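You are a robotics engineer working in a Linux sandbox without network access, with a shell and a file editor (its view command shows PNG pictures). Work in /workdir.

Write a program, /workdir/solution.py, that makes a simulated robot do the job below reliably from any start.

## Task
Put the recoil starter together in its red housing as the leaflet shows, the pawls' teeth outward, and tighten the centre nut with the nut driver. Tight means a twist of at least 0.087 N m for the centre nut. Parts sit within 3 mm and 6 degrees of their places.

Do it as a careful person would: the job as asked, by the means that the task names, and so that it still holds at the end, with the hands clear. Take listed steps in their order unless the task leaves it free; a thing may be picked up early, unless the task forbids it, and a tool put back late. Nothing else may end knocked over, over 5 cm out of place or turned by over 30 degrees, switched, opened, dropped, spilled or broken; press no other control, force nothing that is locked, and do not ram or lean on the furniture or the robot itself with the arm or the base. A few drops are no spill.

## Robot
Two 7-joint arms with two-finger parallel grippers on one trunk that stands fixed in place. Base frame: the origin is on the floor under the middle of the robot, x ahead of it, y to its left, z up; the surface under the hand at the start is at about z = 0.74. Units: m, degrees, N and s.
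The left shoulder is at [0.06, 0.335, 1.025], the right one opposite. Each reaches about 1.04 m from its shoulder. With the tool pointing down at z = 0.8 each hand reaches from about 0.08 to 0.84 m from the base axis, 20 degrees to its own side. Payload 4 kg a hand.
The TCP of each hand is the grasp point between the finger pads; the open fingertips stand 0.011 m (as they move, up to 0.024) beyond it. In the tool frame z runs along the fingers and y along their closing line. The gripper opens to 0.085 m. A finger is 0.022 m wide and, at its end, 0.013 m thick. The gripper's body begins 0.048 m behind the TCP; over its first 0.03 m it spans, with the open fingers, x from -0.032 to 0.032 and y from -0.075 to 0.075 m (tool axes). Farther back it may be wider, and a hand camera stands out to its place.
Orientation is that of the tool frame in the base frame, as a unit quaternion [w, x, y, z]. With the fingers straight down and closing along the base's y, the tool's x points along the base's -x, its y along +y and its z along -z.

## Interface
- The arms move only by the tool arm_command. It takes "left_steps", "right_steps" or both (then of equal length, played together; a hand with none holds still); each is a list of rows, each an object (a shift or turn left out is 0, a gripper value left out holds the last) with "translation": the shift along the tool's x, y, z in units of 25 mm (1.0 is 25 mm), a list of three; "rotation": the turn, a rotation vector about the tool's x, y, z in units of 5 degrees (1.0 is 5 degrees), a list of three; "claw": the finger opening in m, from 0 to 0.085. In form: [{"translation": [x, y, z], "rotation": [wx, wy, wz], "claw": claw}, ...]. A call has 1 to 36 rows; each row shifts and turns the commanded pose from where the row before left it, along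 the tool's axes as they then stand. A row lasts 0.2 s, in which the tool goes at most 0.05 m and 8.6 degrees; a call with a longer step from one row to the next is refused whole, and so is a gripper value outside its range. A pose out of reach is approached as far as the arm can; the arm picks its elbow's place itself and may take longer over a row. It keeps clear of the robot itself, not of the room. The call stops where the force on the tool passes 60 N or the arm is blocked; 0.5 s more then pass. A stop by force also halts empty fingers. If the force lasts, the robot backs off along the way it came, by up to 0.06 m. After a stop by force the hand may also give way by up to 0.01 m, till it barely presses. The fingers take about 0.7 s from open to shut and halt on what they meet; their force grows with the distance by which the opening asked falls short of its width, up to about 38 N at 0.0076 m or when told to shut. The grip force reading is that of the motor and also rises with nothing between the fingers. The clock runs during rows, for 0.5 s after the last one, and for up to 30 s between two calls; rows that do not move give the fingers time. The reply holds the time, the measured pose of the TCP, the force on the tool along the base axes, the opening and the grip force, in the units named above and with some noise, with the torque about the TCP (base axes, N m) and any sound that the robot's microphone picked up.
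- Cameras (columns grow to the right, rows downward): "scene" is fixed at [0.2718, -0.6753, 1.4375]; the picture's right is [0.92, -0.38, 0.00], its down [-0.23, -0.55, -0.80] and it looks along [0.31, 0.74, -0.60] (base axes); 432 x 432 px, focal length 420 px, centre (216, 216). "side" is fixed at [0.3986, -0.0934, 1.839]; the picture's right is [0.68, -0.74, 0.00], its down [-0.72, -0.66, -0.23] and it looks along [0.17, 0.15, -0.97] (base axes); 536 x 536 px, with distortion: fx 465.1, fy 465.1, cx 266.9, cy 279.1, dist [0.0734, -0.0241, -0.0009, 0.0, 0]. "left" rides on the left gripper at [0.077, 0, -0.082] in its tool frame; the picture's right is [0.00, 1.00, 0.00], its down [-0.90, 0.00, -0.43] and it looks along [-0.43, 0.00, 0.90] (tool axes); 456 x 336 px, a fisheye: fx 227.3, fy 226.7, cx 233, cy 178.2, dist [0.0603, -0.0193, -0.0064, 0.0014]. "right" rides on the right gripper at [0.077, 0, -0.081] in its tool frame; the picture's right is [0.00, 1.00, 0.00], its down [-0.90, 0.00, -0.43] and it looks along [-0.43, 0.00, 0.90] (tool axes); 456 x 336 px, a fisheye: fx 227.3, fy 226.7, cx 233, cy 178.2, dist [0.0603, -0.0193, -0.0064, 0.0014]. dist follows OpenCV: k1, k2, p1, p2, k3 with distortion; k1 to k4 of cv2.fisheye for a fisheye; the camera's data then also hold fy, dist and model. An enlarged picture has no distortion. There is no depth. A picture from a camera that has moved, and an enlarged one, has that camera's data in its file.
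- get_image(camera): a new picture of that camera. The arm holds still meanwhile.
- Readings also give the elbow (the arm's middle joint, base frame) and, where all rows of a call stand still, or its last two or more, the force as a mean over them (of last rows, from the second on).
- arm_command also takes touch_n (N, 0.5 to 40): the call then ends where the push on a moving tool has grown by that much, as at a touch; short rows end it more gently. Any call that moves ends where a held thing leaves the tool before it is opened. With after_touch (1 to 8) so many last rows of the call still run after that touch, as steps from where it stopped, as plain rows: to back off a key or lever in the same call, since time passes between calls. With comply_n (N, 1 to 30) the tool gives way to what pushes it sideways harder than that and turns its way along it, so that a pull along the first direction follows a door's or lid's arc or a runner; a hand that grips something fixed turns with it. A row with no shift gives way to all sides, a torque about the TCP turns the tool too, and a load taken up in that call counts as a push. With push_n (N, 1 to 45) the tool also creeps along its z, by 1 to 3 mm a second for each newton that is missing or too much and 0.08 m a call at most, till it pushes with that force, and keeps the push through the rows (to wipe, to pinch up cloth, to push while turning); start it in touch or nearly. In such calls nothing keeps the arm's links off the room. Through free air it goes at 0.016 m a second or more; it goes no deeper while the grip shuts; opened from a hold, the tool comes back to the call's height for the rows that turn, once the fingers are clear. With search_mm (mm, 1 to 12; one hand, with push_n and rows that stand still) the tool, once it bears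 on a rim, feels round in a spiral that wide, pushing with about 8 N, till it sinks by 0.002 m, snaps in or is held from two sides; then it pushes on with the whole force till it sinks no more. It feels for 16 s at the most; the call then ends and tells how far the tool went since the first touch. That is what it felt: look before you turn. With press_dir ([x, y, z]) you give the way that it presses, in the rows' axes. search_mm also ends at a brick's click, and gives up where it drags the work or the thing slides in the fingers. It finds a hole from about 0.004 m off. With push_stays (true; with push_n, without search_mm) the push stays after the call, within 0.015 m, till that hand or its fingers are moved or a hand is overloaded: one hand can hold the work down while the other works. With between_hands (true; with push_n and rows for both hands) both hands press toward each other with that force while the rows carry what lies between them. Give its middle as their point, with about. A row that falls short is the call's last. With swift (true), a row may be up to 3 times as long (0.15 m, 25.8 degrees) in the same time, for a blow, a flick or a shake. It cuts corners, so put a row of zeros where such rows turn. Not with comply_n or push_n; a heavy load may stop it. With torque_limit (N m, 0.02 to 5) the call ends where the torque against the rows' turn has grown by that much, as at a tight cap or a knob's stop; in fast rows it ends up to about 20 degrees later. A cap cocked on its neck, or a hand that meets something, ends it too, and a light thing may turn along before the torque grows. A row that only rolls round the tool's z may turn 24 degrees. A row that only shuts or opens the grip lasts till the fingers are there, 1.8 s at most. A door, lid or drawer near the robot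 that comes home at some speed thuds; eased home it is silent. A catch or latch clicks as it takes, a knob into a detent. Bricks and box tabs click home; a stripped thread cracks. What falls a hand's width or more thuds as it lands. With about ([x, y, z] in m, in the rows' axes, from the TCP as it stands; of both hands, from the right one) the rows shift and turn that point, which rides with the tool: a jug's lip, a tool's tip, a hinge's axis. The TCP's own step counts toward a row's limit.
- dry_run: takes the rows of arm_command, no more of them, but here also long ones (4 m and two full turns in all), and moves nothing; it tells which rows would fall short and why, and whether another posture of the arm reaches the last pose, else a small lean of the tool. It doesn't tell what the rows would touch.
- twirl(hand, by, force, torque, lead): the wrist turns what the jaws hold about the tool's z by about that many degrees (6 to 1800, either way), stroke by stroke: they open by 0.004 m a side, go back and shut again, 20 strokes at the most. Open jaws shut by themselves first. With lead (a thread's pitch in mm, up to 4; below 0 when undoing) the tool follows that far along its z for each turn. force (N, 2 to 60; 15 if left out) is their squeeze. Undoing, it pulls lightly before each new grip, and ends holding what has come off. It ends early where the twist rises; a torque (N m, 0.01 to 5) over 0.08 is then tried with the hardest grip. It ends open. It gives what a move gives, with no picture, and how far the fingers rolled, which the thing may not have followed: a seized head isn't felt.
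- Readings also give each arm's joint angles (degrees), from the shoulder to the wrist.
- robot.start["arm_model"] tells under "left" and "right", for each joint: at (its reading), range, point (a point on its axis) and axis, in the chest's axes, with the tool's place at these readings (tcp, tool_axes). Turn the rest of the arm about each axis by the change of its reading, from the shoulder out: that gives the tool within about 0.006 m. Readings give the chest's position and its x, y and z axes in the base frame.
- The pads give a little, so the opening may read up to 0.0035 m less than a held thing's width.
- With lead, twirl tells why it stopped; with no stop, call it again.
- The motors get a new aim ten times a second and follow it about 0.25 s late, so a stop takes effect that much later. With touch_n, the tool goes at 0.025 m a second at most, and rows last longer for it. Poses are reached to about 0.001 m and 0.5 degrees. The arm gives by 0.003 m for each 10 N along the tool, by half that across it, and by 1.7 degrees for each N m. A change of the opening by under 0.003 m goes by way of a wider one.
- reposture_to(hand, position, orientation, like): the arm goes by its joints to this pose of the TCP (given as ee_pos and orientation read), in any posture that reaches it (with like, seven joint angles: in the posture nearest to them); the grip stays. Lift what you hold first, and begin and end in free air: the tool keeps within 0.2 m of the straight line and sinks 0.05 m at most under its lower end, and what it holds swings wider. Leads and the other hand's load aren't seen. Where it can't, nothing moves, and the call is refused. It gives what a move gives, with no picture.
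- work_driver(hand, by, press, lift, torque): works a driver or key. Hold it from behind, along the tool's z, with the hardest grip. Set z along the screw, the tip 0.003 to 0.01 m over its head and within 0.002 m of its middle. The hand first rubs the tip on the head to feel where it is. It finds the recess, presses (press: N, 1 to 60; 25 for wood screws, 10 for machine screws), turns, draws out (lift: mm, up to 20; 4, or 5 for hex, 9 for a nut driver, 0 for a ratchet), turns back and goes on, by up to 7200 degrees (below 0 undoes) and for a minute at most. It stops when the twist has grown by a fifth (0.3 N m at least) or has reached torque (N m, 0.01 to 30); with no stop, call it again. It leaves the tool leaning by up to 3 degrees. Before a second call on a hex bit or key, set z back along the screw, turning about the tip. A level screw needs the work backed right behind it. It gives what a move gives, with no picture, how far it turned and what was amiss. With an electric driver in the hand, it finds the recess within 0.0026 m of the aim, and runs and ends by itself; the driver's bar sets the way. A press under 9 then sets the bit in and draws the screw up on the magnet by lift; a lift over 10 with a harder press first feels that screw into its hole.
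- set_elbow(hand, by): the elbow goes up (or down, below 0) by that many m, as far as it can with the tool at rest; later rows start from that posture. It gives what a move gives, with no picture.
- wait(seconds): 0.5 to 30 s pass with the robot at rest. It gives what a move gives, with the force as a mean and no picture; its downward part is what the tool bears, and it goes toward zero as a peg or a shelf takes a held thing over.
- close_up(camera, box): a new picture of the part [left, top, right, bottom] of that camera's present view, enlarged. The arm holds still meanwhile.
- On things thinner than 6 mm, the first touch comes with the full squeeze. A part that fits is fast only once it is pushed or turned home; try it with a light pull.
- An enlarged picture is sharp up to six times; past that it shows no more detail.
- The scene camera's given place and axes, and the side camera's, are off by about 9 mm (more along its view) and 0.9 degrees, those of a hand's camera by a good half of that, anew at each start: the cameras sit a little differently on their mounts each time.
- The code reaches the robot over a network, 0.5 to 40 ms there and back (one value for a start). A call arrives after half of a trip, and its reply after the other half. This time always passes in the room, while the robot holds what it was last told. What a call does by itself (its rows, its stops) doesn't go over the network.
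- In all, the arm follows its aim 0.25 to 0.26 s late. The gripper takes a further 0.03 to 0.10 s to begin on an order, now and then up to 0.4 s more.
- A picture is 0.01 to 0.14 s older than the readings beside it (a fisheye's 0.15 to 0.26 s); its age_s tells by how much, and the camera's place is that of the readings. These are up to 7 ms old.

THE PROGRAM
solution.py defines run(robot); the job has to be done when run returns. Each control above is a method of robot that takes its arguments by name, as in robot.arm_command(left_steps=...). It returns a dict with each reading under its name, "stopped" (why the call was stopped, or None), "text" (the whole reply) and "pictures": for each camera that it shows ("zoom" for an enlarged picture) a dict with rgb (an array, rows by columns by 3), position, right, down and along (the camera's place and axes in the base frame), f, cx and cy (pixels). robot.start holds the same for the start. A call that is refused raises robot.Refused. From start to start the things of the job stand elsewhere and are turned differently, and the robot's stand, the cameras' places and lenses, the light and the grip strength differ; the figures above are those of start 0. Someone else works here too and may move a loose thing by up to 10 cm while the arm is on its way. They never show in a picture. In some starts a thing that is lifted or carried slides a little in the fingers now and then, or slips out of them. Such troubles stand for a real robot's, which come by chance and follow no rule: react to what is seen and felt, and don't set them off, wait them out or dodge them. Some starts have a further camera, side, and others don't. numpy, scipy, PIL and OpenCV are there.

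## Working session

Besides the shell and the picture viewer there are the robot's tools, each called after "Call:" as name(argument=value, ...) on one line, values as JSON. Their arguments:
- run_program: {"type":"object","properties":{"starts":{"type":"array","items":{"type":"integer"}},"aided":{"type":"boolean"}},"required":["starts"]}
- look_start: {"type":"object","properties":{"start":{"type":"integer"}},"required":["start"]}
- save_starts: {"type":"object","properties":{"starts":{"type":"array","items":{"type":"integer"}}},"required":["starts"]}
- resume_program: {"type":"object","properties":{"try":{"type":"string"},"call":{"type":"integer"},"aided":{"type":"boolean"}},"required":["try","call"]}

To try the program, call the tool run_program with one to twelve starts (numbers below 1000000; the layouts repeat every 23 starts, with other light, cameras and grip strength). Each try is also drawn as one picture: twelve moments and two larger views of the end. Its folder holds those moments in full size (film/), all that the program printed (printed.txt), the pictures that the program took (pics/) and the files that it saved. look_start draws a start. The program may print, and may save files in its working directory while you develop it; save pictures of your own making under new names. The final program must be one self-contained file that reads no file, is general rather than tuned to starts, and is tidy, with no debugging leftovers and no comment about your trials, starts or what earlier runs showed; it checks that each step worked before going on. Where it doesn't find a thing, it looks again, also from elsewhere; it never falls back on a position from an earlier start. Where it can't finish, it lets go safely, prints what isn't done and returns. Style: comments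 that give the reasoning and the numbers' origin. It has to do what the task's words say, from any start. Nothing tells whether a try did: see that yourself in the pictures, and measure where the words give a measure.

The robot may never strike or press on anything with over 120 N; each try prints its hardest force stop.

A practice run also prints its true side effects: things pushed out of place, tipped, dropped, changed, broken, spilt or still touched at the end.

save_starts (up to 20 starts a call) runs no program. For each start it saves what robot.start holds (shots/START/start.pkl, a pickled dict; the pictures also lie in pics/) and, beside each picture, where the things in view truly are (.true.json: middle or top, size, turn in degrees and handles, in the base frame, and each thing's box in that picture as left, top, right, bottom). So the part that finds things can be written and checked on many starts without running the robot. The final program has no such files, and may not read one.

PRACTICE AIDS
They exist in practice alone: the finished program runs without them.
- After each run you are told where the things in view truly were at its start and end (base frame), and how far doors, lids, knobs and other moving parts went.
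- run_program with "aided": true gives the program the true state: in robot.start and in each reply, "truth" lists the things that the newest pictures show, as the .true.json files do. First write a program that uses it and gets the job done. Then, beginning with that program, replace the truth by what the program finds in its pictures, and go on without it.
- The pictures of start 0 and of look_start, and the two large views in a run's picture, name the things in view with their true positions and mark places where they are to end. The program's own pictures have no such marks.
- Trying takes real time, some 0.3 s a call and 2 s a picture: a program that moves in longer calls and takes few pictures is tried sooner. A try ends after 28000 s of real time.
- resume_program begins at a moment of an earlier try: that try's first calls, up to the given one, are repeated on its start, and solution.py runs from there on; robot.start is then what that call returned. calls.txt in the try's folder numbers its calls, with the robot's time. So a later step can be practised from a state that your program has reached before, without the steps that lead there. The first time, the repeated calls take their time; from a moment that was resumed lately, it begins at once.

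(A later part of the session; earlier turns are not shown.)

```bash
cd /workdir; cat src/e_bench.py src/f_plan.py
```

```text
# ------------------------------------------------------------------------------------------------- bench

CLEAR = 0.55    # the agreement at which a part is believed even in an odd place or attitude
LEANING = 8     # degrees by which a part must be tilted to count as leaning on something


class Thing:
    def __init__(self, shape, pose):
        self.shape, self.pose = shape, pose
        self.measured = False       # seen from close by, and not disturbed since
        self.seated = False

    @property
    def centre(self):
        return self.shape.centre(self.pose)

    @property
    def bottom(self):
        return self.shape.lowest(self.pose)

    @property
    def rest(self):
        return min(self.shape.rests, key=lambda rest: angle(self.pose[:3, :3] @ rest.down, -Z))

    @property
    def tilt(self):
        return angle(self.pose[:3, :3] @ self.rest.down, -Z)

    def skin(self):
        return apply(self.pose, self.shape.skin)

    def distance(self, P):
        return self.shape.distance(apply(inv(self.pose), P))


class Bench:
    """What is known of the table and the things on it."""

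    def __init__(self, housing_pose):
        self.housing = Thing(HOUSING, housing_pose)
        self.table = housing_pose[2, 3]
        self.things = [self.housing]
        self.mishaps = []       # the tool's poses in grips that went wrong

    def on_post(self, height):
        return apply(self.housing.pose, Z * height * MM)

    def near(self, point, radius, ignore=None):
        return [thing for thing in self.things
                if thing is not ignore and flat_distance(thing.centre, point) < radius + thing.shape.radius]

    def support(self, point, ignore=None):
        """The height of the topmost thing under a point, and that thing (None for the table)."""
        plumb = np.array([*point[:2], self.table]) + np.outer(np.arange(0.1, 0, -0.25 * MM), Z)
        tops = [(plumb[thing.distance(plumb) < 1e-6, 2].max(initial=0), thing) for thing in self.near(point, 0, ignore)]
        return max([(self.table, None), *tops], key=lambda top: top[0])

    def room(self, thing):
        """How far a thing is from touching a neighbour, as far as it comes near one; below 0 where they cut."""
        skin = thing.skin()
        return min((min(other.distance(skin).min(), thing.distance(other.skin()).min())
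                    for other in self.near(thing.centre, thing.shape.radius, thing)), default=1.0)

    def is_clear(self, tool, boxes, gap, ignore=None):
        """Whether the gripper's boxes stay above everything, with a gap to every side."""
        corners = apply(tool, box_corners(boxes))
        lows = corners[:, 2].reshape(-1, 8).min(1)
        shifts = gap * np.array([X, -X, Y, -Y])[:, None]
        for thing in self.near(tool[:3, 3], 0.2, ignore):
            skin = thing.skin()
            exposed = boxes[lows < skin[:, 2].max()]
            if len(exposed):
                skin = skin[(skin[:, 2] > lows.min()) & (np.abs(apply(inv(tool), skin)[:, :2]) < 0.12).all(1)]
                skin = skin[box_distance(apply(inv(tool), skin), exposed) < gap]
                if (thing.distance(corners + shifts).min() < 0
                        or (box_distance(apply(inv(tool), skin + shifts), exposed) < 0).any()):
                    return False
        return lows.min() > self.table

    def has_failed(self, tool):
        """Whether much the same grip has gone wrong twice."""
        changes = [inv(tool) @ other for other in self.mishaps]
        return sum(np.linalg.norm(T[:3, 3]) < 0.015 and min(abs(T[1, 1]), T[2, 2]) > 0.97 for T in changes) > 1

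    def free_spots(self, thing):
        """Flat places on the table or the holder with room for a thing and for fingers all round it."""
        post = self.on_post(0)
        grid = post + np.array(list(itertools.product(np.arange(-0.11, 0.2, 0.01), np.arange(-0.45, 0.5, 0.01), [0])))
        edges = np.vstack([other.skin() for other in self.things if other is not thing])
        room = cKDTree(edges[:, :2]).query(grid[:, :2])[0]
        for spot in grid[(room > thing.shape.radius + 25 * MM) & (grid[:, 0] > post[0] - 0.13 + thing.shape.radius)]:
            floor, support = self.support(spot, thing)
            if support is None or support.shape is HOLDER:
                yield np.array([*spot[:2], floor])

    def blockers(self, point, ignore=None):
        """What may hide the edges of a part that lies at a point."""
        return [(thing.shape, thing.pose) for thing in self.near(point, 0.04, ignore)
                if thing.shape not in (HOLDER, LEAFLET)]

    def identify(self, shape, views, guess, reach, lost):
        """Looks for a part near a guess in a pair of close views. Returns (agreement, thing)."""
        blockers, floor = self.blockers(guess), self.support(guess)[0]

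        def likeliest(leaning):
            tolerance = max(0.7 * MM, 0.05 * shape.radius * leaning)
            step = min(12, math.degrees(3.4 * tolerance / shape.radius))
            poses = [shape.resting(R, guess, floor) for R in shape.attitudes(step, leaning)]
            results = locate(shape, poses, views, reach, tolerance, 10 if leaning else 3, blockers)
            return max(results, key=lambda result: result[0] * (shape.lowest(result[1]) > self.table - 4 * MM))

        score, T = likeliest(False)
        if 0.2 < score < 0.7 or self.room(Thing(shape, T)) < -2 * MM:      # it may lean on something
            other_score, other = likeliest(True)
            log('  leaning?', round(score, 2), round(other_score, 2), round(Thing(shape, other).tilt), shape.centre(other))
            propped = self.room(Thing(shape, other)) < 3 * MM
            if other_score > max(score + (0.04 if propped else 0.15), CLEAR):
                score, T = other_score, other
        if shape is CASSETTE:       # its outline is the same either way up
            up, down = sorted((T, turned(T, turn(T[:3, 0], 180), shape.centre(T))), key=lambda T: -T[2, 2])
            log('  coils', agreement(COILS, up, views, blockers))
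            T = up if agreement(COILS, up, views, blockers) > 0.35 else down
        thing = self.settle(Thing(shape, T), views, blockers)
        # It neither sinks into the table or a neighbour, nor floats.
        sound = -4 * MM < min(thing.bottom - self.table, self.room(thing)) < 6 * MM
        return score * (sound and self.is_plausible(thing, lost and score > CLEAR)), thing

    def settle(self, thing, views, blockers):
        """Two views give the height only to a millimetre or two, so a flat part takes it from what bears it."""
        shape, floor = thing.shape, self.support(thing.centre)[0]
        if thing.tilt < LEANING and abs(thing.bottom - floor) < 5 * MM:
            sight = np.mean([view.eye for view in views], axis=0) - thing.centre
            point = thing.centre + sight / sight[2] * (floor - thing.bottom)
            R = swing(thing.pose[:3, :3] @ thing.rest.down, -Z) @ thing.pose[:3, :3]
            flat = Thing(shape, fit(shape, shape.resting(R, point, floor), views, LYING, blockers=blockers))
            if (agreement(shape, flat.pose, views, blockers) > 0.8 * agreement(shape, thing.pose, views, blockers)
                    and self.room(flat) > -2 * MM):
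                return flat
        return thing

    def land(self, shape, T, eye):
        """Slides a sighted pose along the line of sight till its middle is over something that can bear it."""
        centre = shape.centre(T)
        for height in self.table + np.arange(66, -1, -2) * MM:
            point = centre + (eye - centre) / (eye[2] - centre[2]) * (height - shape.lowest(T))
            floor = self.support(point)[0]
            if floor > height - 1.5 * MM:
                return Thing(shape, shape.resting(T[:3, :3], point, min(floor, height + 2 * MM)))

    def is_plausible(self, thing, lost):
        """Rules out the leaflet's drawings, the housing's screws, and the hubs and holes of other parts.

        A lost part may have fallen anywhere, so it may also hang on the post or lie on something small."""
        shape, support = thing.shape, self.support(thing.centre)[1]
        if thing.centre[0] < self.housing.centre[0] - 0.16:        # the table's edge lies 0.17 before the post
            return False
        if shape is not PAWL and any(flat_distance(thing.centre, screw) < 3.5 * MM
                                     for screw in apply(self.housing.pose, SCREWS)):
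            return False
        if support and (support.shape is LEAFLET or not lost and (support.shape is DRIVER or support.shape.radius < shape.radius)):
            return False
        return all(flat_distance(thing.centre, other.centre) > max(6 * MM, shape.radius / 2)
                   for other in self.things if other.shape is shape or not (lost or other.shape is HOLDER))

    def sightings(self, shape, views, count, lost):
        """So many things of this shape that the views may show, the likeliest first."""
        found = []
        for merit, T, view in sorted(self.spots(shape, views, lost), key=lambda spot: -spot[0])[:400]:
            thing = self.land(shape, T, view.eye)
            if (all(flat_distance(thing.centre, other.centre) > shape.radius for other in found)
                    and self.is_plausible(thing, lost) and (lost or self.room(thing) > -4 * MM)):
                thing.merit = merit
                found.append(thing)
                if len(found) == count:
                    break
        return found

    def spots(self, shape, views, leaning):
        tolerance = float(np.clip(0.06 * shape.radius, 0.8 * MM, 4 * MM))
        step = min(15, math.degrees(3 * tolerance / shape.radius))
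        rotations = shape.attitudes(step)
        if leaning and shape.height < 0.6 * shape.radius:        # the flat discs look quite different then
            rotations += shape.attitudes(2 * step, leaning)
        around = np.round(regular(1.5 * min(shape.radius, 0.04) / tolerance, 32)).astype(int)
        for view in views:
            if shape is PAWL and is_warm(view.rgb).sum() < 50:
                continue
            known = [view.edges(thing.shape, thing.pose)[1:] for thing in self.things]
            known = [np.vstack(part) for part in zip(*known)]
            poses = [shape.resting(R, view.target, self.table + 6 * MM) for R in rotations]
            maps, shifts = search(shape, poses, view, view.radius, tolerance)
            best = maps.max(0)
            peaks = np.argwhere((best >= cv2.dilate(best, np.ones((9, 9), np.uint8))) & (best > 0.3))
            for peak in sorted(peaks, key=lambda peak: -best[tuple(peak)])[:8 if shape.radius > 0.025 else 80]:
                k = maps[:, peak[0], peak[1]].argmax()
                T = shifted(poses[k], shifts[tuple(peak)])
                # Long straight edges fit a shape just as well a little farther on; a real part does not.
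                beside = maps[k][tuple(np.clip(peak + around, 0, len(best) - 1).T)].max()
                if shape is not PAWL or is_warm(lookup(view.rgb, view.project(PAWL.centre(T))[None, None]))[0, 0]:
                    yield novelty(shape, T, view, known, tolerance) + standout(shape, T, view) - 0.4 * max(beside, 0), T, view

    def confirm(self, thing, tiles):
        """Enters a large thing if the tiles round it bear it out. The nearly square holder is tried all four ways."""
        shape, tiles = thing.shape, [view for view in tiles if flat_distance(view.target, thing.centre) < 0.22]
        yaws = (0, 90, 180, 270) if shape is HOLDER else (0,)
        poses = [refine(shape, turned(thing.pose, turn(Z, yaw), thing.centre), tiles, 20 * MM, 5) for yaw in yaws if tiles]
        scores = [agreement(shape, pose, tiles) * len(tiles) for pose in poses]
        log('confirm', shape.name, np.round(scores, 2))
        if max(scores, default=0) < 0.7:
            return None
        thing.pose = poses[int(np.argmax(scores))]
        self.things.append(thing)
        return thing

    def add_leaflet(self, views):
        """Finds the leaflet, which stands behind the housing and faces the robot, by its lower edge."""
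        if any(thing.shape is LEAFLET for thing in self.things):
            return
        foot = self.on_post(0) + 0.3 * X
        poses = [frame(turn(Z, yaw) @ turn(Y, -LEAFLET_SLOPE), foot) for yaw in range(-30, 31, 2)]
        searches = [search(LEAFLET, poses, view, 0.2, 4 * MM) for view in views]
        total = sum(maps for maps, _ in searches)
        k, i, j = np.unravel_index(total.argmax(), total.shape)
        if total[k, i, j] > 1:      # it shows in three or four views, with about 0.7 in each
            self.things.append(Thing(LEAFLET, shifted(poses[k], searches[0][1][i, j])))


# ---------------------------------------------------------------------------------------------- planning

TRAVEL_HEIGHT = (STUD_TOP + 15) * MM    # above the table, for the lowest point of a hand and its load
RELEASE_PLAY = 2.5 * MM                 # how far each finger opens to let go
# The pads' ends ride up over an edge unless they pass it by some 3 mm. The steel washer is thinner than that,
# so where it lies flat only the pads' corners get hold of it, with the hand tilted far over.
FULL_BITE, SKIM_TILT = 3.7 * MM, 56


class Grip:
    """A way for a hand to take a thing, and to let it go elsewhere."""

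    def __init__(self, hand, thing, width, tool, hold, drop, play, down=-Z):
        self.hand, self.thing, self.width = hand, thing, width
        self.down = down        # the thing's own direction that is to point down as it is let go
        self.tool = tool        # the tool's pose as it takes the thing
        self.hold = hold        # the thing's pose in the tool frame
        self.drop = drop        # how far the thing falls when it is let go, because the hand can go no lower
        self.play = play        # between the thing and each open finger
        self.goal = None        # where the thing is to end
        self.fitting = False    # whether that is its seat

    @property
    def skims(self):
        return self.thing.shape is STEEL_WASHER and angle(self.tool[:3, 2], -Z) > SKIM_TILT - 1

    def holds(self):
        return self.hand.opening > max(self.width - 5 * MM, 1.5 * MM)


def can_work(bench, hand, tool):
    """Whether a hand reaches a pose and the travelling height above it."""
    above = shifted(tool, Z * (bench.table + TRAVEL_HEIGHT + 35 * MM - tool[2, 3]))
    return hand.reaches(tool) and hand.reaches(above)


def placings(bench, thing, pinch, down, sunk, tilts, leans):
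    """Where the pads can sit on a thing: (cost, tool, hold, drop), with the cost roughly in millimetres.

    The thing is to be set down with its own direction down pointing down, sunk into a pocket by so much.
    The tool tilts about its closing line and leans across it."""
    axis = thing.pose[:3, :3] @ pinch.axis
    if abs(axis[2]) > (0.65 if thing.tilt > LEANING else 0.3) or pinch.ledge and down[2] > -0.9:
        return
    closing, own_middle = unit(axis * (1, 1, 0)), pinch.patch.mean(0)
    middle = apply(thing.pose, own_middle)
    beside = max(bench.support(middle + k * closing * (pinch.width / 2 + 4 * MM), thing)[0] for k in (1, -1))
    floor = min(beside, thing.bottom)
    # The hand follows the slope of a leaning part. Else the pads square the part up as they close.
    slope = swing(closing, axis) if thing.tilt > LEANING else np.eye(3)
    gap = min(0.8 * MM, 0.12 * thing.shape.height)      # under the fingertips; thin parts leave less to spare
    pads = box_corners(gripper_boxes(pinch.width, 4 * MM)[[0, 1, 4, 5]])
    tip = tip_length(pinch.width)
    if thing.shape is STEEL_WASHER and middle[2] - beside < 2.5 * MM:
        for sign, way in itertools.product((1, -1), (1, -1)):
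            R = turn(Z, heading(sign * closing) - 90) @ DOWN @ turn(Y, way * SKIM_TILT)
            tool = frame(R, np.array([*middle[:2], beside + gap]) - R @ (-way * 11 * MM, 0, tip))
            yield 20.0, tool, inv(tool) @ thing.pose, 0.0
        return
    # The patch's middle lies u along the pads' width and v behind their ends.
    u, v = np.meshgrid(np.arange(-8, 9, 2) * MM, np.arange(-2, 12, 0.2) * MM, indexing='ij')
    spots = np.dstack([u, 0 * u, tip - v])
    for sign, tilt in itertools.product((1, -1), tilts):
        square = turn(Z, heading(sign * closing) - 90) @ DOWN @ turn(Y, tilt)
        held = square.T @ swing(axis, closing) @ thing.pose[:3, :3]       # the pads square the thing up
        up = -held @ down
        if angle(up, -Z) > (62 if thing.shape.radius > 0.025 else 56):      # else the wrist's housing meets the table
            continue
        patch = (pinch.patch - own_middle) @ held.T
        inside, behind = 11 * MM - np.abs(u[..., None] + patch[:, 0]), v[..., None] - patch[:, 2]
        bite = np.clip(np.minimum(inside / (2 * MM), behind / FULL_BITE), 0, 1).mean(2)
        underside = ((thing.shape.skin - own_middle) @ held.T @ up).min() + spots @ up
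        drop = np.maximum(0, underside + max(sunk, pinch.ledge) + gap - (pads @ up).min())
        cost = (10 * (1 - bite) + (1.2 * drop + 0.25 * np.abs(u) + 0.05 * v) / MM
                + 0.05 * abs(tilt) + 0.002 * (tilt ** 2 + angle(up, -Z) ** 2) + 0.1 * angle(closing, axis))
        for lean in leans:
            R = turn(np.cross(closing, Z), lean) @ slope @ square
            allowed = ((middle[2] + (pads @ R[2]).min() - spots @ R[2] > floor + gap) & (bite > 0.1)
                       & (drop <= (0 if pinch.ledge else 4 * MM)))
            costs = np.where(allowed, cost + 0.4 * abs(lean), np.inf)
            for i, j in enumerate(costs.argmin(1)):
                if allowed[i, j]:
                    yield (costs[i, j], frame(R, middle - R @ spots[i, j]),
                           frame(held, spots[i, j] - held @ own_middle), drop[i, j])


def grips(bench, hands, thing, ways, *manner):
    """The grips for some (pinch, down) ways in which a hand touches nothing else, the best first."""
    options = []
    for pinch, down in ways:
        for cost, tool, hold, drop in placings(bench, thing, pinch, down, *manner):
            for rank, hand in enumerate(hands):
                if np.linalg.norm(tool[:3, 3] - WRIST_TO_TCP * tool[:3, 2] - hand.shoulder) < ARM_REACH:
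                    handicap = cost + rank + 0.005 * abs(hand.roll(tool) - 60)
                    options += [(handicap + extra, Grip(hand, thing, pinch.width, tool, hold, drop, play, down))
                                for extra, play in ((0, 4 * MM), (3, 2 * MM))]
    for _, grip in sorted(options, key=lambda option: option[0])[:4000]:
        if (can_work(bench, grip.hand, grip.tool) and not bench.has_failed(grip.tool)
                and box_distance(apply(grip.hold, thing.shape.skin), gripper_boxes(grip.width + 2 * MM)).min() > 0
                and bench.is_clear(grip.tool, gripper_boxes(grip.width, grip.play), 0.75 * grip.play, thing)):
            yield grip


def choose_goal(bench, grip, goals, lifts, twist=0):
    """Gives a grip the goal that needs the least lift, and a roll nearest to twist. Tells whether there is one."""
    hand, boxes = grip.hand, gripper_boxes(grip.width, RELEASE_PLAY)
    tools = [tool for tool in (goal @ inv(grip.hold) for goal in goals) if can_work(bench, hand, tool)]
    tools.sort(key=lambda tool: abs(abs(hand.roll(tool) - hand.roll(grip.tool)) - twist))
    for lift, tool in itertools.product(lifts, tools):
        if bench.is_clear(shifted(tool, Z * (grip.drop + lift)), boxes, 1.5 * MM, grip.thing):
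            grip.goal, grip.drop = tool @ grip.hold, grip.drop + lift
            return True
    return False


def plan_fitting(bench, hands, thing, goals):
    """A grip that brings an upright part to one of its seats, or None."""
    shape = thing.shape
    tilts = [0] if shape in (NUT, PAWL) else [0, 8, -8, 16, -16, 24, -24]
    # The stud meets the palm before the two lowest parts are home, so they slide the last bit down the post.
    lifts = np.arange(18 if shape in (CASSETTE, BLUE_WASHER) else 1) * MM
    ways = [(pinch, -Z) for pinch in shape.pinches if not pinch.rough]
    options = grips(bench, hands, thing, ways, POCKET_DEPTH * MM * (shape is PAWL), tilts, [0])
    for grip in itertools.islice(options, 300):
        if choose_goal(bench, grip, goals, lifts):
            grip.fitting = True
            return grip
    return None


def choose_spot(bench, hands, grip, spots, twist, lifts=(0.0,)):
    """Gives a grip a goal on a free spot, from where one of the hands can later fit the thing."""
    thing = grip.thing

    def strain(hand, point):        # with the fingers straight down, a hand reaches 0.70 from its shoulder
        return max(0.0, flat_distance(hand.shoulder, point) - 0.67)

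    def awkwardness(spot):
        fitting = min(strain(hand, spot) + 3 * strain(hand, bench.on_post(0)) for hand in hands)
        return flat_distance(spot, thing.centre) + 20 * (fitting + strain(grip.hand, spot))

    for spot in sorted(spots, key=awkwardness)[:40:8]:
        goals = [thing.shape.resting(turn(Z, yaw) @ swing(grip.down, -Z), spot, spot[2]) for yaw in range(0, 360, 20)]
        if choose_goal(bench, grip, goals, lifts, twist):
            return True
    return False


def plan_move(bench, hands, thing, flip):
    """A grip that sets a thing down on a free spot, as it lies or turned onto its next side; or None."""
    rest = thing.rest
    ways = [(pinch, rest.down) for pinch in thing.shape.pinches]
    if flip:        # it is turned about the fingers' closing line
        whole = angle(rest.down, rest.onto)
        ways = [(pinch, turn(axis, whole - rest.short) @ rest.down) for pinch, _ in ways for axis in (pinch.axis, -pinch.axis)
                if angle(turn(axis, whole) @ rest.down, rest.onto) < 10]
    spots = list(bench.free_spots(thing))
    tilts = range(-56, 57, 7 if flip else 14)
    for grip in itertools.islice(grips(bench, hands, thing, ways, 0, tilts, [0, 6, -6, 12, -12]), 60):
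        if choose_spot(bench, hands, grip, spots, 0 if flip else 40):       # its yaw may have been the hindrance
            return grip
    return None
```

```bash
cd /workdir; sed -n 1,270p src/g_job.py
```

```text
# --------------------------------------------------------------------------------------- moving and finding

# The agreement that confirms a part. True ones gave from 0.52 (the nut on its side) to 0.96.
CONFIRMED = {NUT: 0.48, PAWL: 0.6, SPRING: 0.58}
CONFIRMED_OTHERWISE = 0.62


class Workshop:
    """Both hands at the bench: getting about, and finding and measuring things."""

    def __init__(self, robot):
        self.link = Link(robot)
        self.hands = [Hand(self.link, 'right'), Hand(self.link, 'left')]       # the one over the table comes first
        self.bench = None
        self.wide_views, self.tiles = [], []

    # ---- getting about

    def parking(self, hand):
        point = np.array([0.42, hand.sign * 0.5, 1.05])
        return frame(hand.orientation(point, 40), point)

    def raised(self, hand, tool):
        """A pose lifted, if need be, till the hand and its load clear everything on the table."""
        if self.bench is None:
            return tool
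        points = box_corners(gripper_boxes(0.02))
        if hand.grip:
            points = np.vstack([points, apply(hand.grip.hold, hand.grip.thing.shape.skin)])
        return shifted(tool, Z * max(0.0, self.bench.table + TRAVEL_HEIGHT - apply(tool, points)[:, 2].min()))

    def park(self, hand):
        hand.move(self.raised(hand, hand.aim), self.parking(hand))

    def straighten(self, hand):
        """Brings an arm back into its usual posture. It starts high up, as the tool may sink by 5 cm on the way."""
        above = self.raised(hand, hand.aim)
        hand.follow(hand.path(hand.aim, above) + [shifted(above, 0.025 * k * (Z - hand.outward(above[:3, 3]))) for k in (1, 2, 3)])
        hand.unwind(self.parking(hand))

    def travel(self, hand, tool, **options):
        """Up, across and down to a pose, once the other hand is out of the way."""
        if hand is not self.hands[0]:
            self.park(self.hands[0])
            self.hands.reverse()
        hand.move(self.raised(hand, hand.aim), self.raised(hand, tool), tool, **options)

    def hand_for(self, point):
        if flat_distance(self.hands[0].shoulder, point) < 0.66:
            return self.hands[0]
        return min(self.hands, key=lambda hand: flat_distance(hand.shoulder, point))

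    def go_and_look(self, hand, point, radius, distance, roll, **manner):
        tool = hand.viewpoint(point, distance, roll, **manner)
        if tool is None:
            raise Trouble('a place is out of the cameras\' reach')
        self.travel(hand, tool, opening=0.085, still=STILL_ROWS)
        return hand.look(point, radius)

    # ---- the housing and the cameras

    def find_housing(self):
        """Roughly the middle of the housing's floor: that of the largest red patch."""
        floor = 0.74 + SLOT_HEIGHT
        for x, y in ((0.55, 0.05), (0.55, -0.2), (0.55, 0.3), (0.7, 0.05)):
            point = np.array([x, y, floor])
            view = self.go_and_look(self.hand_for(point), point, None, 0.4, 40)
            red = cv2.morphologyEx(is_red(view.rgb).astype(np.uint8), cv2.MORPH_CLOSE, np.ones((5, 5), np.uint8))
            for blob in blobs(red)[:1]:
                middle = view.on_level(pixels(blob), floor + 10 * MM).mean(0)
                if blob.sum() / view.scale(middle) ** 2 > 0.008:        # of its 0.021 square metres
                    return middle - 10 * MM * Z
        raise Trouble('the housing is not in sight')

    def calibrate(self):
        middle, sightings = self.find_housing(), []
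        for hand in list(self.hands):
            seen = 0
            # Four good views, rolled and leaning differently, fix a camera's place to about 0.3 mm.
            for roll, lean, distance in ((20, 0, 0.26), (110, 25, 0.25), (200, 0, 0.25), (110, 0, 0.3),
                                         (60, 20, 0.26), (160, 20, 0.26), (20, 20, 0.3), (70, 0, 0.24)):
                view = self.go_and_look(hand, middle, 0.085, distance, roll, lean=lean, slant=20)
                slots = slot_pixels(view, middle)
                if slots:
                    sightings.append((hand, view, *slots))
                    middle, seen = slots[2], seen + 1
                if seen == 4:
                    break
            else:
                raise Trouble(f'the {hand.side} camera does not show the housing\'s slots')
        middle, slot_heading, miss = calibrate(sightings)
        if miss > 0.8:
            raise Trouble('the cameras do not agree on the housing')
        views = [view for _, view, *_ in sightings]
        poses = [level(middle - SLOT_HEIGHT * Z, slot_heading - 10 + 20 * k) for k in range(18)]
        self.bench = Bench(max(poses, key=lambda T: agreement(HOUSING, T, views, tolerance=0.8 * MM)))

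    # ---- the loose things

    def photograph(self, middle, lean):
        """Adds the views from one station: a wide one, and three enlarged tiles from front to back."""
        hand = next(hand for hand in self.hands if (hand.side == 'left') == (middle[1] > 0.08))
        roll = 90 - hand.sign * heading(hand.outward(middle))       # the picture's long side then lies along x
        view = self.go_and_look(hand, middle, None, 0.4, roll, slant=10, lean=lean)
        fingertip = apply(hand.pose, (11 * MM, 0.0425, tip_length(0.085)))
        view.rgb, view.radius = view.rgb[:int(view.project(fingertip)[1]) - 4], 0.3       # the fingers are cut off
        self.wide_views.append(view)
        for ahead in (-0.175, 0, 0.175):
            self.tiles.append(hand.look(middle + ahead * X, 0.105))
            self.tiles[-1].radius = 0.115

    def survey(self, lean):
        """Photographs the whole table anew, strip by strip."""
        self.wide_views, self.tiles = [], []
        for y in sorted(np.arange(-0.37, 0.54, 0.18), key=lambda y: -self.hands[0].sign * y):
            self.photograph(np.array([self.bench.on_post(0)[0] + 0.04, y, self.bench.table]), lean)

    def close_pair(self, point, radius, roll, distance=0.24):
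        hand = self.hand_for(point)
        return [self.go_and_look(hand, point, radius, distance, roll, aside=aside) for aside in (-14, 14)]

    def inspect(self, shape, guess, reach, lost):
        """Measures a part near a guess and enters it on the bench. None if it is not there."""
        needed = CONFIRMED.get(shape, CONFIRMED_OTHERWISE)
        for roll in (15, 110):
            views = self.close_pair(guess, shape.radius + reach, roll)
            score, thing = self.bench.identify(shape, views, guess, reach, lost)
            log('inspect', shape.name, round(score, 2), thing.centre, shape.rests.index(thing.rest), round(thing.tilt), seen(self, shape), keep_look(self, shape, views, guess, reach, lost))
            if score > needed:
                thing.measured = True
                self.bench.things.append(thing)
                return thing
            if score < 0.7 * needed:        # else glare or a wall may have spoilt this side's view
                break
        return None

    def inspect_driver(self, driver):
        """Measures the driver near where it is thought to lie and enters it on the bench. None if it is not there."""
        guess, yaw = driver.centre, heading(driver.pose[:3, 2])

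        def lying(yaw, pitch=0):
            R = turn(Z, yaw) @ turn(Y, pitch) @ swing(DRIVER.rests[0].down, -Z)
            return DRIVER.resting(R, guess, self.bench.table)

        views = self.close_pair(guess, DRIVER.radius + 20 * MM, 15, distance=0.3)
        pose = refine(DRIVER, lying(yaw), views, 20 * MM, 16)
        score = agreement(DRIVER, pose, views)
        log('inspect driver', round(score, 2), DRIVER.centre(pose), heading(pose[:3, 2]), seen(self, DRIVER))
        if 0.15 < score < 0.6:      # one end may lie on something, which views from across it show best
            hand = self.hand_for(guess)
            roll = (hand.sign * (yaw - heading(hand.outward(guess))) - 15) % 180 + 15
            views = self.close_pair(guess, DRIVER.radius + 30 * MM, roll, distance=0.3)
            poses = [lying(yaw + a, pitch) for a in range(-12, 13, 3) for pitch in range(-40, 41, 5)]
            other_score, other = max(locate(DRIVER, poses, views, 30 * MM, 2.5 * MM, 5), key=lambda result: result[0])
            log('  leaning?', round(other_score, 2), DRIVER.centre(other), other[:3, 2], keep_look(self, DRIVER, views, guess, yaw, True))
            if other_score > score + 0.04:
                score, pose = other_score, other
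        if score < 0.45:
            return None
        driver.pose, driver.measured = pose, True
        self.bench.things.append(driver)
        return driver

    def pick_out(self, shape, former, lost):
        """Finds one more thing of a shape in the latest survey, and enters it on the bench."""
        bench = self.bench
        for thing in bench.sightings(shape, self.wide_views if shape.radius > 0.025 else self.tiles, 10, lost):
            if shape is DRIVER and lost:
                thing = self.inspect_driver(thing)
            elif shape in (HOLDER, DRIVER):     # too large for one close view, but plain enough in the tiles
                thing = bench.confirm(thing, self.tiles)
            elif same := [t for t in former if t.shape is shape and t.measured and flat_distance(t.centre, thing.centre) < 4 * MM]:
                thing = Thing(shape, same[0].pose)
                bench.things.append(thing)
            else:
                thing = self.inspect(shape, thing.centre, (20 if lost else 12) * MM, lost)
            if thing:
                return thing
        return None

    def take_stock(self, lost=None, leans=(0, 15)):
        """Finds all that is not yet fitted. What is missing is sought again with the cameras leaning."""
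        bench = self.bench
        former, bench.things = bench.things, [thing for thing in bench.things if thing is bench.housing or thing.seated]
        # The large things go first, as their edges and holes look like the small ones.
        missing = [HOLDER, REEL, PLATE, CASSETTE, DRIVER, BLUE_WASHER, STEEL_WASHER, PAWL, PAWL, SPRING, NUT]
        for thing in bench.things[1:]:
            missing.remove(thing.shape)
        for lean in leans:
            if missing:
                self.survey(lean)
                keep_survey(self)
                bench.add_leaflet(self.wide_views)
                missing = [shape for shape in missing if not self.pick_out(shape, former, shape is lost or lean != leans[0])]
        log('stock', stock_report(self))
        return True

    def loose(self, shape):
        return [thing for thing in self.bench.things if thing.shape is shape and not thing.seated]

    def find(self, shape):
        """A loose thing of this shape, measured."""
        for leans in ((0, 15), (25, 8)):
            if not self.loose(shape):
                self.take_stock(shape, leans)
        if not self.loose(shape):
            raise GiveUp(f'the {shape.name} is nowhere to be seen')
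        return self.measure(self.loose(shape)[0])

    def measure(self, thing):
        """The thing, seen from close by. If it has gone, others may have been moved too, so all is surveyed anew."""
        if thing.measured:
            return thing
        self.bench.things.remove(thing)
        found = self.inspect_driver(thing) if thing.shape is DRIVER else self.inspect(thing.shape, thing.centre, 25 * MM, True)
        if not found:
            self.take_stock(thing.shape)
            raise Trouble(f'the {thing.shape.name} was not where it was thought to be')
        return found


# ------------------------------------------------------------------------------------------------ assembly

# The leaflet's order, with the height of each part's underside above the table (mm).
STACK = [(CASSETTE, 16), (BLUE_WASHER, 28), (REEL, 33), (PAWL, 57), (PAWL, 57), (SPRING, 63), (PLATE, 75),
         (STEEL_WASHER, 87)]
# Where a part is tried next if it catches. The closest fit, the pawl's, leaves 0.9 mm to each side.
FEELING = np.vstack([np.zeros((2, 2)), regular(0.9, 4), regular(1.8, 8)]) * MM
THREAD, NUT_DEPTH = 1 * MM, 7 * MM      # the pitch of M6, and how far down the stud the nut meets the washer
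FINGER_TIGHT = 0.04                     # N m, under half of the final twist: the tightening is left to the driver
REEL_PLAY = 1.0                         # degrees that the hand turns before the reel follows
SQUEEZE = 11 * MM       # asking for this much less than a part's width gives the full grip, with 3 mm to spare


class Assembly(Workshop):
    """Picking, moving and fitting the parts."""

    def seated(self, shape):
        return [thing for thing in self.bench.things if thing.shape is shape and thing.seated]

    def seats(self, shape, height):
        """The poses in which a part may end."""
        if shape is PAWL:
            reel = self.seated(REEL)[0]
            pockets = [reel.pose @ level((0, 0, 0), yaw) @ level((POCKET_X * MM, 0, REEL.height - POCKET_DEPTH * MM))
                       for yaw in (0, 180)]
            return [T for T in pockets if all(flat_distance(T[:3, 3], pawl.centre) > 0.02 for pawl in self.seated(PAWL))]
        # The reel's block lies along the board; it is set a little ahead, as the nut will drag it round.
        yaws = (92, 272) if shape is REEL else range(0, 360, 10)
        return [self.bench.housing.pose @ level(Z * height * MM, yaw) for yaw in yaws]

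    # ---- one part in one hand

    def descend(self, hand, point, heights, shape):
        """Lowers the open fingers round a part in steps, each of which corrects the backlash of the one before."""
        closing = hand.aim[:3, 1]
        up = (Z - closing[2] * closing) / (1 - closing[2] ** 2)      # along the pads' faces, if the hand leans
        hand.nudge(point + heights[0] * up - hand.pose[:3, 3], shift=20 * MM)
        for height in (*heights[1:], 0):
            if hand.nudge(point + height * up - hand.pose[:3, 3], touch=4):
                if hand.pose[2, 3] - point[2] > 2 * MM:
                    raise Trouble(f'a finger met something beside the {shape.name}')
                hand.nudge(0.5 * MM * Z)
                return

    def pick(self, grip):
        hand, thing, shape = grip.hand, grip.thing, grip.thing.shape
        opening = grip.width + 2 * grip.play
        # From 45 mm up the camera still sees past the fingers, and shows whether the thing has been moved.
        self.travel(hand, shifted(grip.tool, 45 * MM * Z), opening=opening, still=STILL_ROWS)
```

```bash
cd /workdir; sed -n 271,530p src/g_job.py
```

```text
        view = hand.look(thing.centre, shape.radius + 6 * MM)
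        blockers = [(Fingers(opening), hand.pose), *self.bench.blockers(thing.centre, thing)]
        pose = fit(shape, thing.pose, [view], [MM, MM, *LYING[2:5], 2], MM, blockers)
        score = agreement(shape, pose, [view], blockers)
        log('hover', shape.name, round(score, 2), (shape.centre(pose) - thing.centre) * 1000)
        thing.measured = False
        if score < 0.6 * CONFIRMED.get(shape, CONFIRMED_OTHERWISE):
            raise Trouble(f'the {shape.name} is no longer where it was')
        target = grip.tool[:3, 3] + shape.centre(pose) - thing.centre
        thing.pose = pose
        self.bench.mishaps.append(grip.tool)        # till it is seen to hold
        self.descend(hand, target, [np.ptp(thing.skin()[:, 2]) + 8 * MM, 5 * MM], shape)
        if grip.skims:
            hand.nudge(-3 * MM * Z, touch=2, shift=MM)
        # The pads centre and square the thing; along their faces it stays where it lay.
        error = (target - hand.pose[:3, 3]) @ hand.pose[:3, :3]
        grip.hold = shifted(grip.hold, error * (1, 0, 1))
        hand.set_opening(grip.width - SQUEEZE)
        log('grip', shape.name, error * 1000, round((hand.opening - grip.width) * 1000, 1))
        if not grip.holds() or hand.opening > grip.width + 2 * MM:
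            hand.set_opening(opening)
            raise Trouble(f'the fingers did not close on the {shape.name} as planned')
        hand.grip = grip
        self.bench.things.remove(thing)
        self.bench.mishaps.pop()

    def bring(self, grip, height):
        """Holds the part some height over its goal, after a look at how it now sits in the fingers."""
        hand, shape = grip.hand, grip.thing.shape
        above = shifted(grip.goal, height * Z)
        self.travel(hand, above @ inv(grip.hold), still=STILL_ROWS)
        expected = hand.pose @ grip.hold
        view = hand.look(shape.centre(expected), shape.radius + 8 * MM)
        blockers = [(Fingers(grip.width), hand.pose)]
        # A part may slide along the pads or swing about the closing line, but hardly moves otherwise.
        axes, slack = hand.pose[:3, :3], [0.7 * MM, 0.3 * MM, 1.5 * MM, 1, 5, 2]
        starts = [shifted(turned(expected, turn(axes[:, 1], a), shape.centre(expected)), -slide * MM * Z)
                  for slide in (0, 2.5, -2.5, 5, 7.5) for a in (0, 12, -12)]
        score, pose = best_fit(shape, starts, [view], 0.65, slack, 1.5 * MM, blockers, axes)
        change = inv(hand.pose) @ pose
        log('inhand', shape.name, round(score, 2), (shape.centre(change) - shape.centre(grip.hold)) * 1000,
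            rotvec(change[:3, :3] @ grip.hold[:3, :3].T), shape.centre(pose), seen(self, shape))
        if score < 0.3:
            raise Trouble(f'the {shape.name} has shifted in the fingers')
        grip.hold = change
        hand.move(above @ inv(grip.hold))

    def height_left(self, grip):
        """How far the held part still is above its goal."""
        return (grip.hand.pose @ grip.hold)[2, 3] - grip.goal[2, 3]

    def lower(self, grip, height, touch, aside=(0, 0)):
        """Takes the held part to some height over its goal. Tells whether it touched on the way."""
        hand = grip.hand
        return hand.nudge(grip.goal[:3, 3] + (*aside, height) - (hand.pose @ grip.hold)[:3, 3], touch)

    def let_go(self, hand):
        """Opens the fingers a little and draws the hand straight up. The part is entered where it was left."""
        grip, hand.grip = hand.grip, None
        grip.thing.pose = hand.pose @ grip.hold
        self.bench.things.append(grip.thing)
        hand.set_opening(grip.width + 2 * RELEASE_PLAY)
        hand.move(self.raised(hand, shifted(hand.aim, 20 * MM * Z)))

    def set_down(self, grip):
        if not self.lower(grip, grip.drop, touch=3):
            self.lower(grip, grip.drop - MM, touch=3)
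        grip.hand.nudge(0.5 * MM * Z)
        self.let_go(grip.hand)

    def relocate(self, thing, flip):
        """Sets a part down on a free spot, turned onto its next side or not. Tells whether it could."""
        grip = plan_move(self.bench, self.hands, thing, flip)
        if grip is None:
            return False
        log('relocate', thing.shape.name, flip, grip.hand.side, grip.goal[:3, 3])
        self.pick(grip)
        self.bring(grip, 15 * MM)
        self.set_down(grip)
        return True

    def insert(self, grip):
        """Lowers the held part over the stud and the post, or into its pocket. Where it catches, it feels round."""
        shape, seat = grip.thing.shape, grip.goal[2, 3]
        if shape is PAWL:
            mouths = [POCKET_DEPTH * MM]
        else:
            mouths = [self.bench.on_post(top)[2] - seat for top in (STUD_TOP, POST_TOP)]
        self.bring(grip, mouths[0] + 8 * MM)
        # Each step corrects the backlash that the one before has shown.
        heights = [mouth + above * MM for mouth in mouths for above in (4, 1.5) if mouth + above * MM > grip.drop]
        threaded = min(mouth for mouth in mouths if mouth >= 0) - 3 * MM       # from here on it can slide home alone
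        for i, aside in enumerate(FEELING):
            for height in [*heights, grip.drop]:
                if self.lower(grip, height, 6, aside):
                    break
            left = self.height_left(grip)
            log('insert', shape.name, aside * 1e3, round(left * 1000, 1), round(grip.drop * 1000, 1), grip.hand.force,
                (grip.hand.pose @ grip.hold)[:2, 3] * 1000 - grip.goal[:2, 3] * 1000)
            if left < grip.drop + 2.5 * MM or i >= 2 and left < threaded:
                return
            heights = [left + 2.5 * MM, left + 1.5 * MM] + [height for height in heights if height < left - 3 * MM]
        raise Trouble(f'the {shape.name} does not go in')

    def check_seat(self, thing, goal):
        """Looks at a part in its seat from two sides."""
        shape = thing.shape
        views = self.close_pair(shape.centre(goal), shape.radius + 8 * MM, 15)
        blockers = [(other.shape, other.pose) for other in self.bench.near(goal[:3, 3], 0.02, thing)]
        pose = fit(shape, goal, views, [1.5 * MM, 1.5 * MM, 3 * MM, 3, 3, 5], 2 * MM, blockers)
        score = agreement(shape, pose, views, blockers)
        miss, tilt = pose[:3, 3] - goal[:3, 3], angle(pose[:3, 2], Z)
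        log('seat', shape.name, round(score, 2), miss * 1000, round(tilt, 1), round(heading(pose[:3, 0]) - heading(goal[:3, 0]), 1), seen(self, shape))
        if score > 0.5 and np.abs(miss).max() < 2.5 * MM and tilt < 5:
            thing.seated, thing.pose = True, level([*pose[:2, 3], goal[2, 3]], heading(pose[:3, 0]))
        return thing.seated

    # ---- the nut

    def twirl(self, hand, turns, **options):
        """Turns the nut down with the fingers. Returns the turns made, and whether the twist ended them."""
        reply = self.link.call('twirl', hand=hand.side, by=360 * turns, force=10, lead=THREAD / MM, **options)
        log('twirl', round(turns, 2), tail(reply), (hand.pose[:3, 3] - self.bench.on_post(STUD_TOP)) * 1e3)
        hand.aim = hand.pose
        if reply['stopped'] and 'twist' not in reply['stopped']:
            raise Trouble(f'the fingers lost the nut: {reply["stopped"]}')
        return reply.get('fingers rolled', 0) / 360, bool(reply['stopped'])

    def look_at_nut(self, nut):
        """Measures how the nut is turned, and (to about 0.7 mm) how far down the stud it is."""
        top = self.bench.on_post(STUD_TOP)
        views = self.close_pair(top - 2 * MM * Z, 14 * MM, 15)
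        starts = [level(top - depth * MM * Z, yaw) for depth in (8, 6.5, 5, 3.5, 2) for yaw in range(0, 60, 15)]
        score, pose = best_fit(NUT, starts, views, 1, [0.5 * MM, 0.5 * MM, MM, 0.03, 0.03, 10])
        log('nut', round(score, 2), (pose[:3, 3] - top) * 1e3, heading(pose[:3, 0]), seen(self, NUT))
        nut.seated = score > 0.45
        if not nut.seated:
            raise Trouble('the nut is not on the stud')
        nut.pose = level([*top[:2], pose[2, 3]], heading(pose[:3, 0]))
        return top[2] - pose[2, 3]

    def start_nut(self, grip):
        """Starts the held nut on the stud's thread."""
        self.lower(grip, -4 * MM, touch=2)
        self.twirl(grip.hand, 2)
        self.let_go(grip.hand)
        grip.hand.ease_wrist()
        grip.thing.seated = True

    def run_nut_down(self):
        """Takes the started nut by its flats and turns it on. Tells whether it is then finger-tight."""
        if not self.seated(NUT):
            return self.advance(NUT, STUD_TOP)
        nut = self.seated(NUT)[0]
        turns = (NUT_DEPTH - self.look_at_nut(nut)) / THREAD + 1.6      # the stack gives by nearly a turn
        hand = self.hand_for(nut.centre)
        point = nut.pose[:3, 3] + (tip_length(0.01) + 0.3 * MM) * Z
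        tools = [frame(nut.pose[:3, :3] @ turn(Z, 60 * k) @ DOWN, point) for k in range(6)]
        self.travel(hand, shifted(min(tools, key=lambda T: abs(hand.roll(T) - 170)), 12 * MM * Z), opening=0.02)
        self.descend(hand, point, [5 * MM, 2 * MM], NUT)
        snug = False
        while turns > 0.1 and not snug:
            made, stopped = self.twirl(hand, min(turns, 2), torque=FINGER_TIGHT)
            turns, snug = turns - max(made, 0.2), stopped and made < 0.1        # a stop counts once it repeats
            point = point - made * THREAD * Z
            if hand.pose[2, 3] > point[2] + 0.8 * MM:       # the fingers tend to creep up the nut
                hand.nudge(point - hand.pose[:3, 3], touch=2)
        hand.nudge(20 * MM * Z, shift=ROW_SHIFT)
        hand.ease_wrist()
        return self.look_at_nut(nut) > NUT_DEPTH - 0.7 * MM and snug

    # ---- the reel

    def true_up_reel(self, offset, tolerance):
        """Tells whether the reel stands at an offset from its place. If not, it is turned there by its block."""
        reel = self.seated(REEL)[0]
        views = self.close_pair(reel.centre, 0.075, 15)
        blockers = [(other.shape, other.pose) for other in self.bench.near(reel.centre, 0, reel)]
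        reel.pose = refine(REEL, reel.pose, views, 3 * MM, 14, blockers)
        error = wrap(heading(reel.pose[:3, 0]) - heading(self.bench.housing.pose[:3, 1]) - offset, 180)
        log('reel', round(agreement(REEL, reel.pose, views, blockers), 2), round(error + offset, 1), seen(self, REEL))
        if abs(error) < tolerance:
            return True
        # The pads take the last 11 mm of the block, which leaves them 3 mm clear of the guide plate.
        hand, width = self.hand_for(reel.centre), REEL.pinches[0].width
        tools = [reel.pose @ level(Z * (18 * MM + tip_length(width)), yaw) @ frame(DOWN, X * side * 39.5 * MM)
                 for yaw in (0, 180) for side in (1, -1)]
        tool = min(filter(hand.reaches, tools), key=lambda T: abs(hand.roll(T) - 100))
        self.travel(hand, shifted(tool, 30 * MM * Z), opening=width + 10 * MM)
        self.descend(hand, tool[:3, 3], [15 * MM, 4 * MM], REEL)
        hand.set_opening(width - 4 * MM)
        arc = np.linspace(0, -error - math.copysign(REEL_PLAY, error), 2 + int(abs(error) / 2))[1:]
        hand.move(*(turned(hand.aim, turn(Z, a), self.bench.on_post(0)) for a in arc), touch=12)
        hand.set_opening(width + 10 * MM)
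        return False

    # ---- the order of work

    def in_the_way(self, part):
        """Loose things that lie in the housing or on a part."""
        return [thing for thing in self.bench.things if thing.shape.pinches and not thing.seated and thing is not part
                and (flat_distance(thing.centre, self.bench.on_post(0)) < 0.08
                     or self.bench.support(thing.centre, thing)[1] is part)]

    def advance(self, shape, height):
        """Takes the next step toward fitting a part: clears the way, stands it upright, or fits it."""
        part = self.find(shape)
        for thing in self.in_the_way(part)[:1] or ([part] if part.rest.onto is not None or part.tilt > LEANING else []):
            thing = self.measure(thing)
            if not (thing.rest.onto is not None and self.relocate(thing, True) or self.relocate(thing, False)):
                raise Trouble(f'the fingers find no room round the {thing.shape.name}')
            return
        grip = plan_fitting(self.bench, self.hands, part, self.seats(shape, height))
        if grip is None:
            if not self.relocate(part, False):
                raise Trouble(f'the fingers find no room round the {shape.name}')
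            return
        self.pick(grip)
        self.insert(grip)
        if shape is NUT:
            self.start_nut(grip)
        else:
            self.let_go(grip.hand)
            if not self.check_seat(part, grip.goal):
                raise Trouble(f'the {shape.name} is not in its seat')

    def fit_part(self, shape, height, count):
        """Works toward having count parts of a shape in their seats, and tells whether they are."""
        if len(self.seated(shape)) < count:
            self.advance(shape, height)
        return len(self.seated(shape)) >= count

    def put_aside(self, grip):
        """Gets rid of a held part after a failure, on the nearest free spot."""
        hand, shape = grip.hand, grip.thing.shape
        hand.move(self.raised(hand, shifted(hand.aim, 5 * MM * Z)))
        grip.drop = 0
        if not choose_spot(self.bench, [hand], grip, self.bench.free_spots(grip.thing), 0, np.arange(0, 20, 2) * MM):
            raise GiveUp(f'there is no place to put the {shape.name} down')
        self.travel(hand, shifted(grip.goal, 20 * MM * Z) @ inv(grip.hold))
        self.set_down(grip)

    def note_loss(self, grip):
        """Enters a part that has left the fingers under the place where it did, unless it fell into its seat."""
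        hand, thing = grip.hand, grip.thing
        hand.grip, pose = None, hand.pose @ grip.hold
        hand.move(self.raised(hand, shifted(hand.aim, 5 * MM * Z)))
        centre = thing.shape.centre(pose)
        thing.pose = thing.shape.resting(pose[:3, :3], centre, self.bench.support(centre)[0])
        self.bench.things.append(thing)
        if grip.fitting and flat_distance(pose[:3, 3], grip.goal[:3, 3]) < 15 * MM:
            if thing.shape is NUT:
                thing.seated = True         # the next look at the stud settles it
            else:
                self.check_seat(thing, grip.goal)
```

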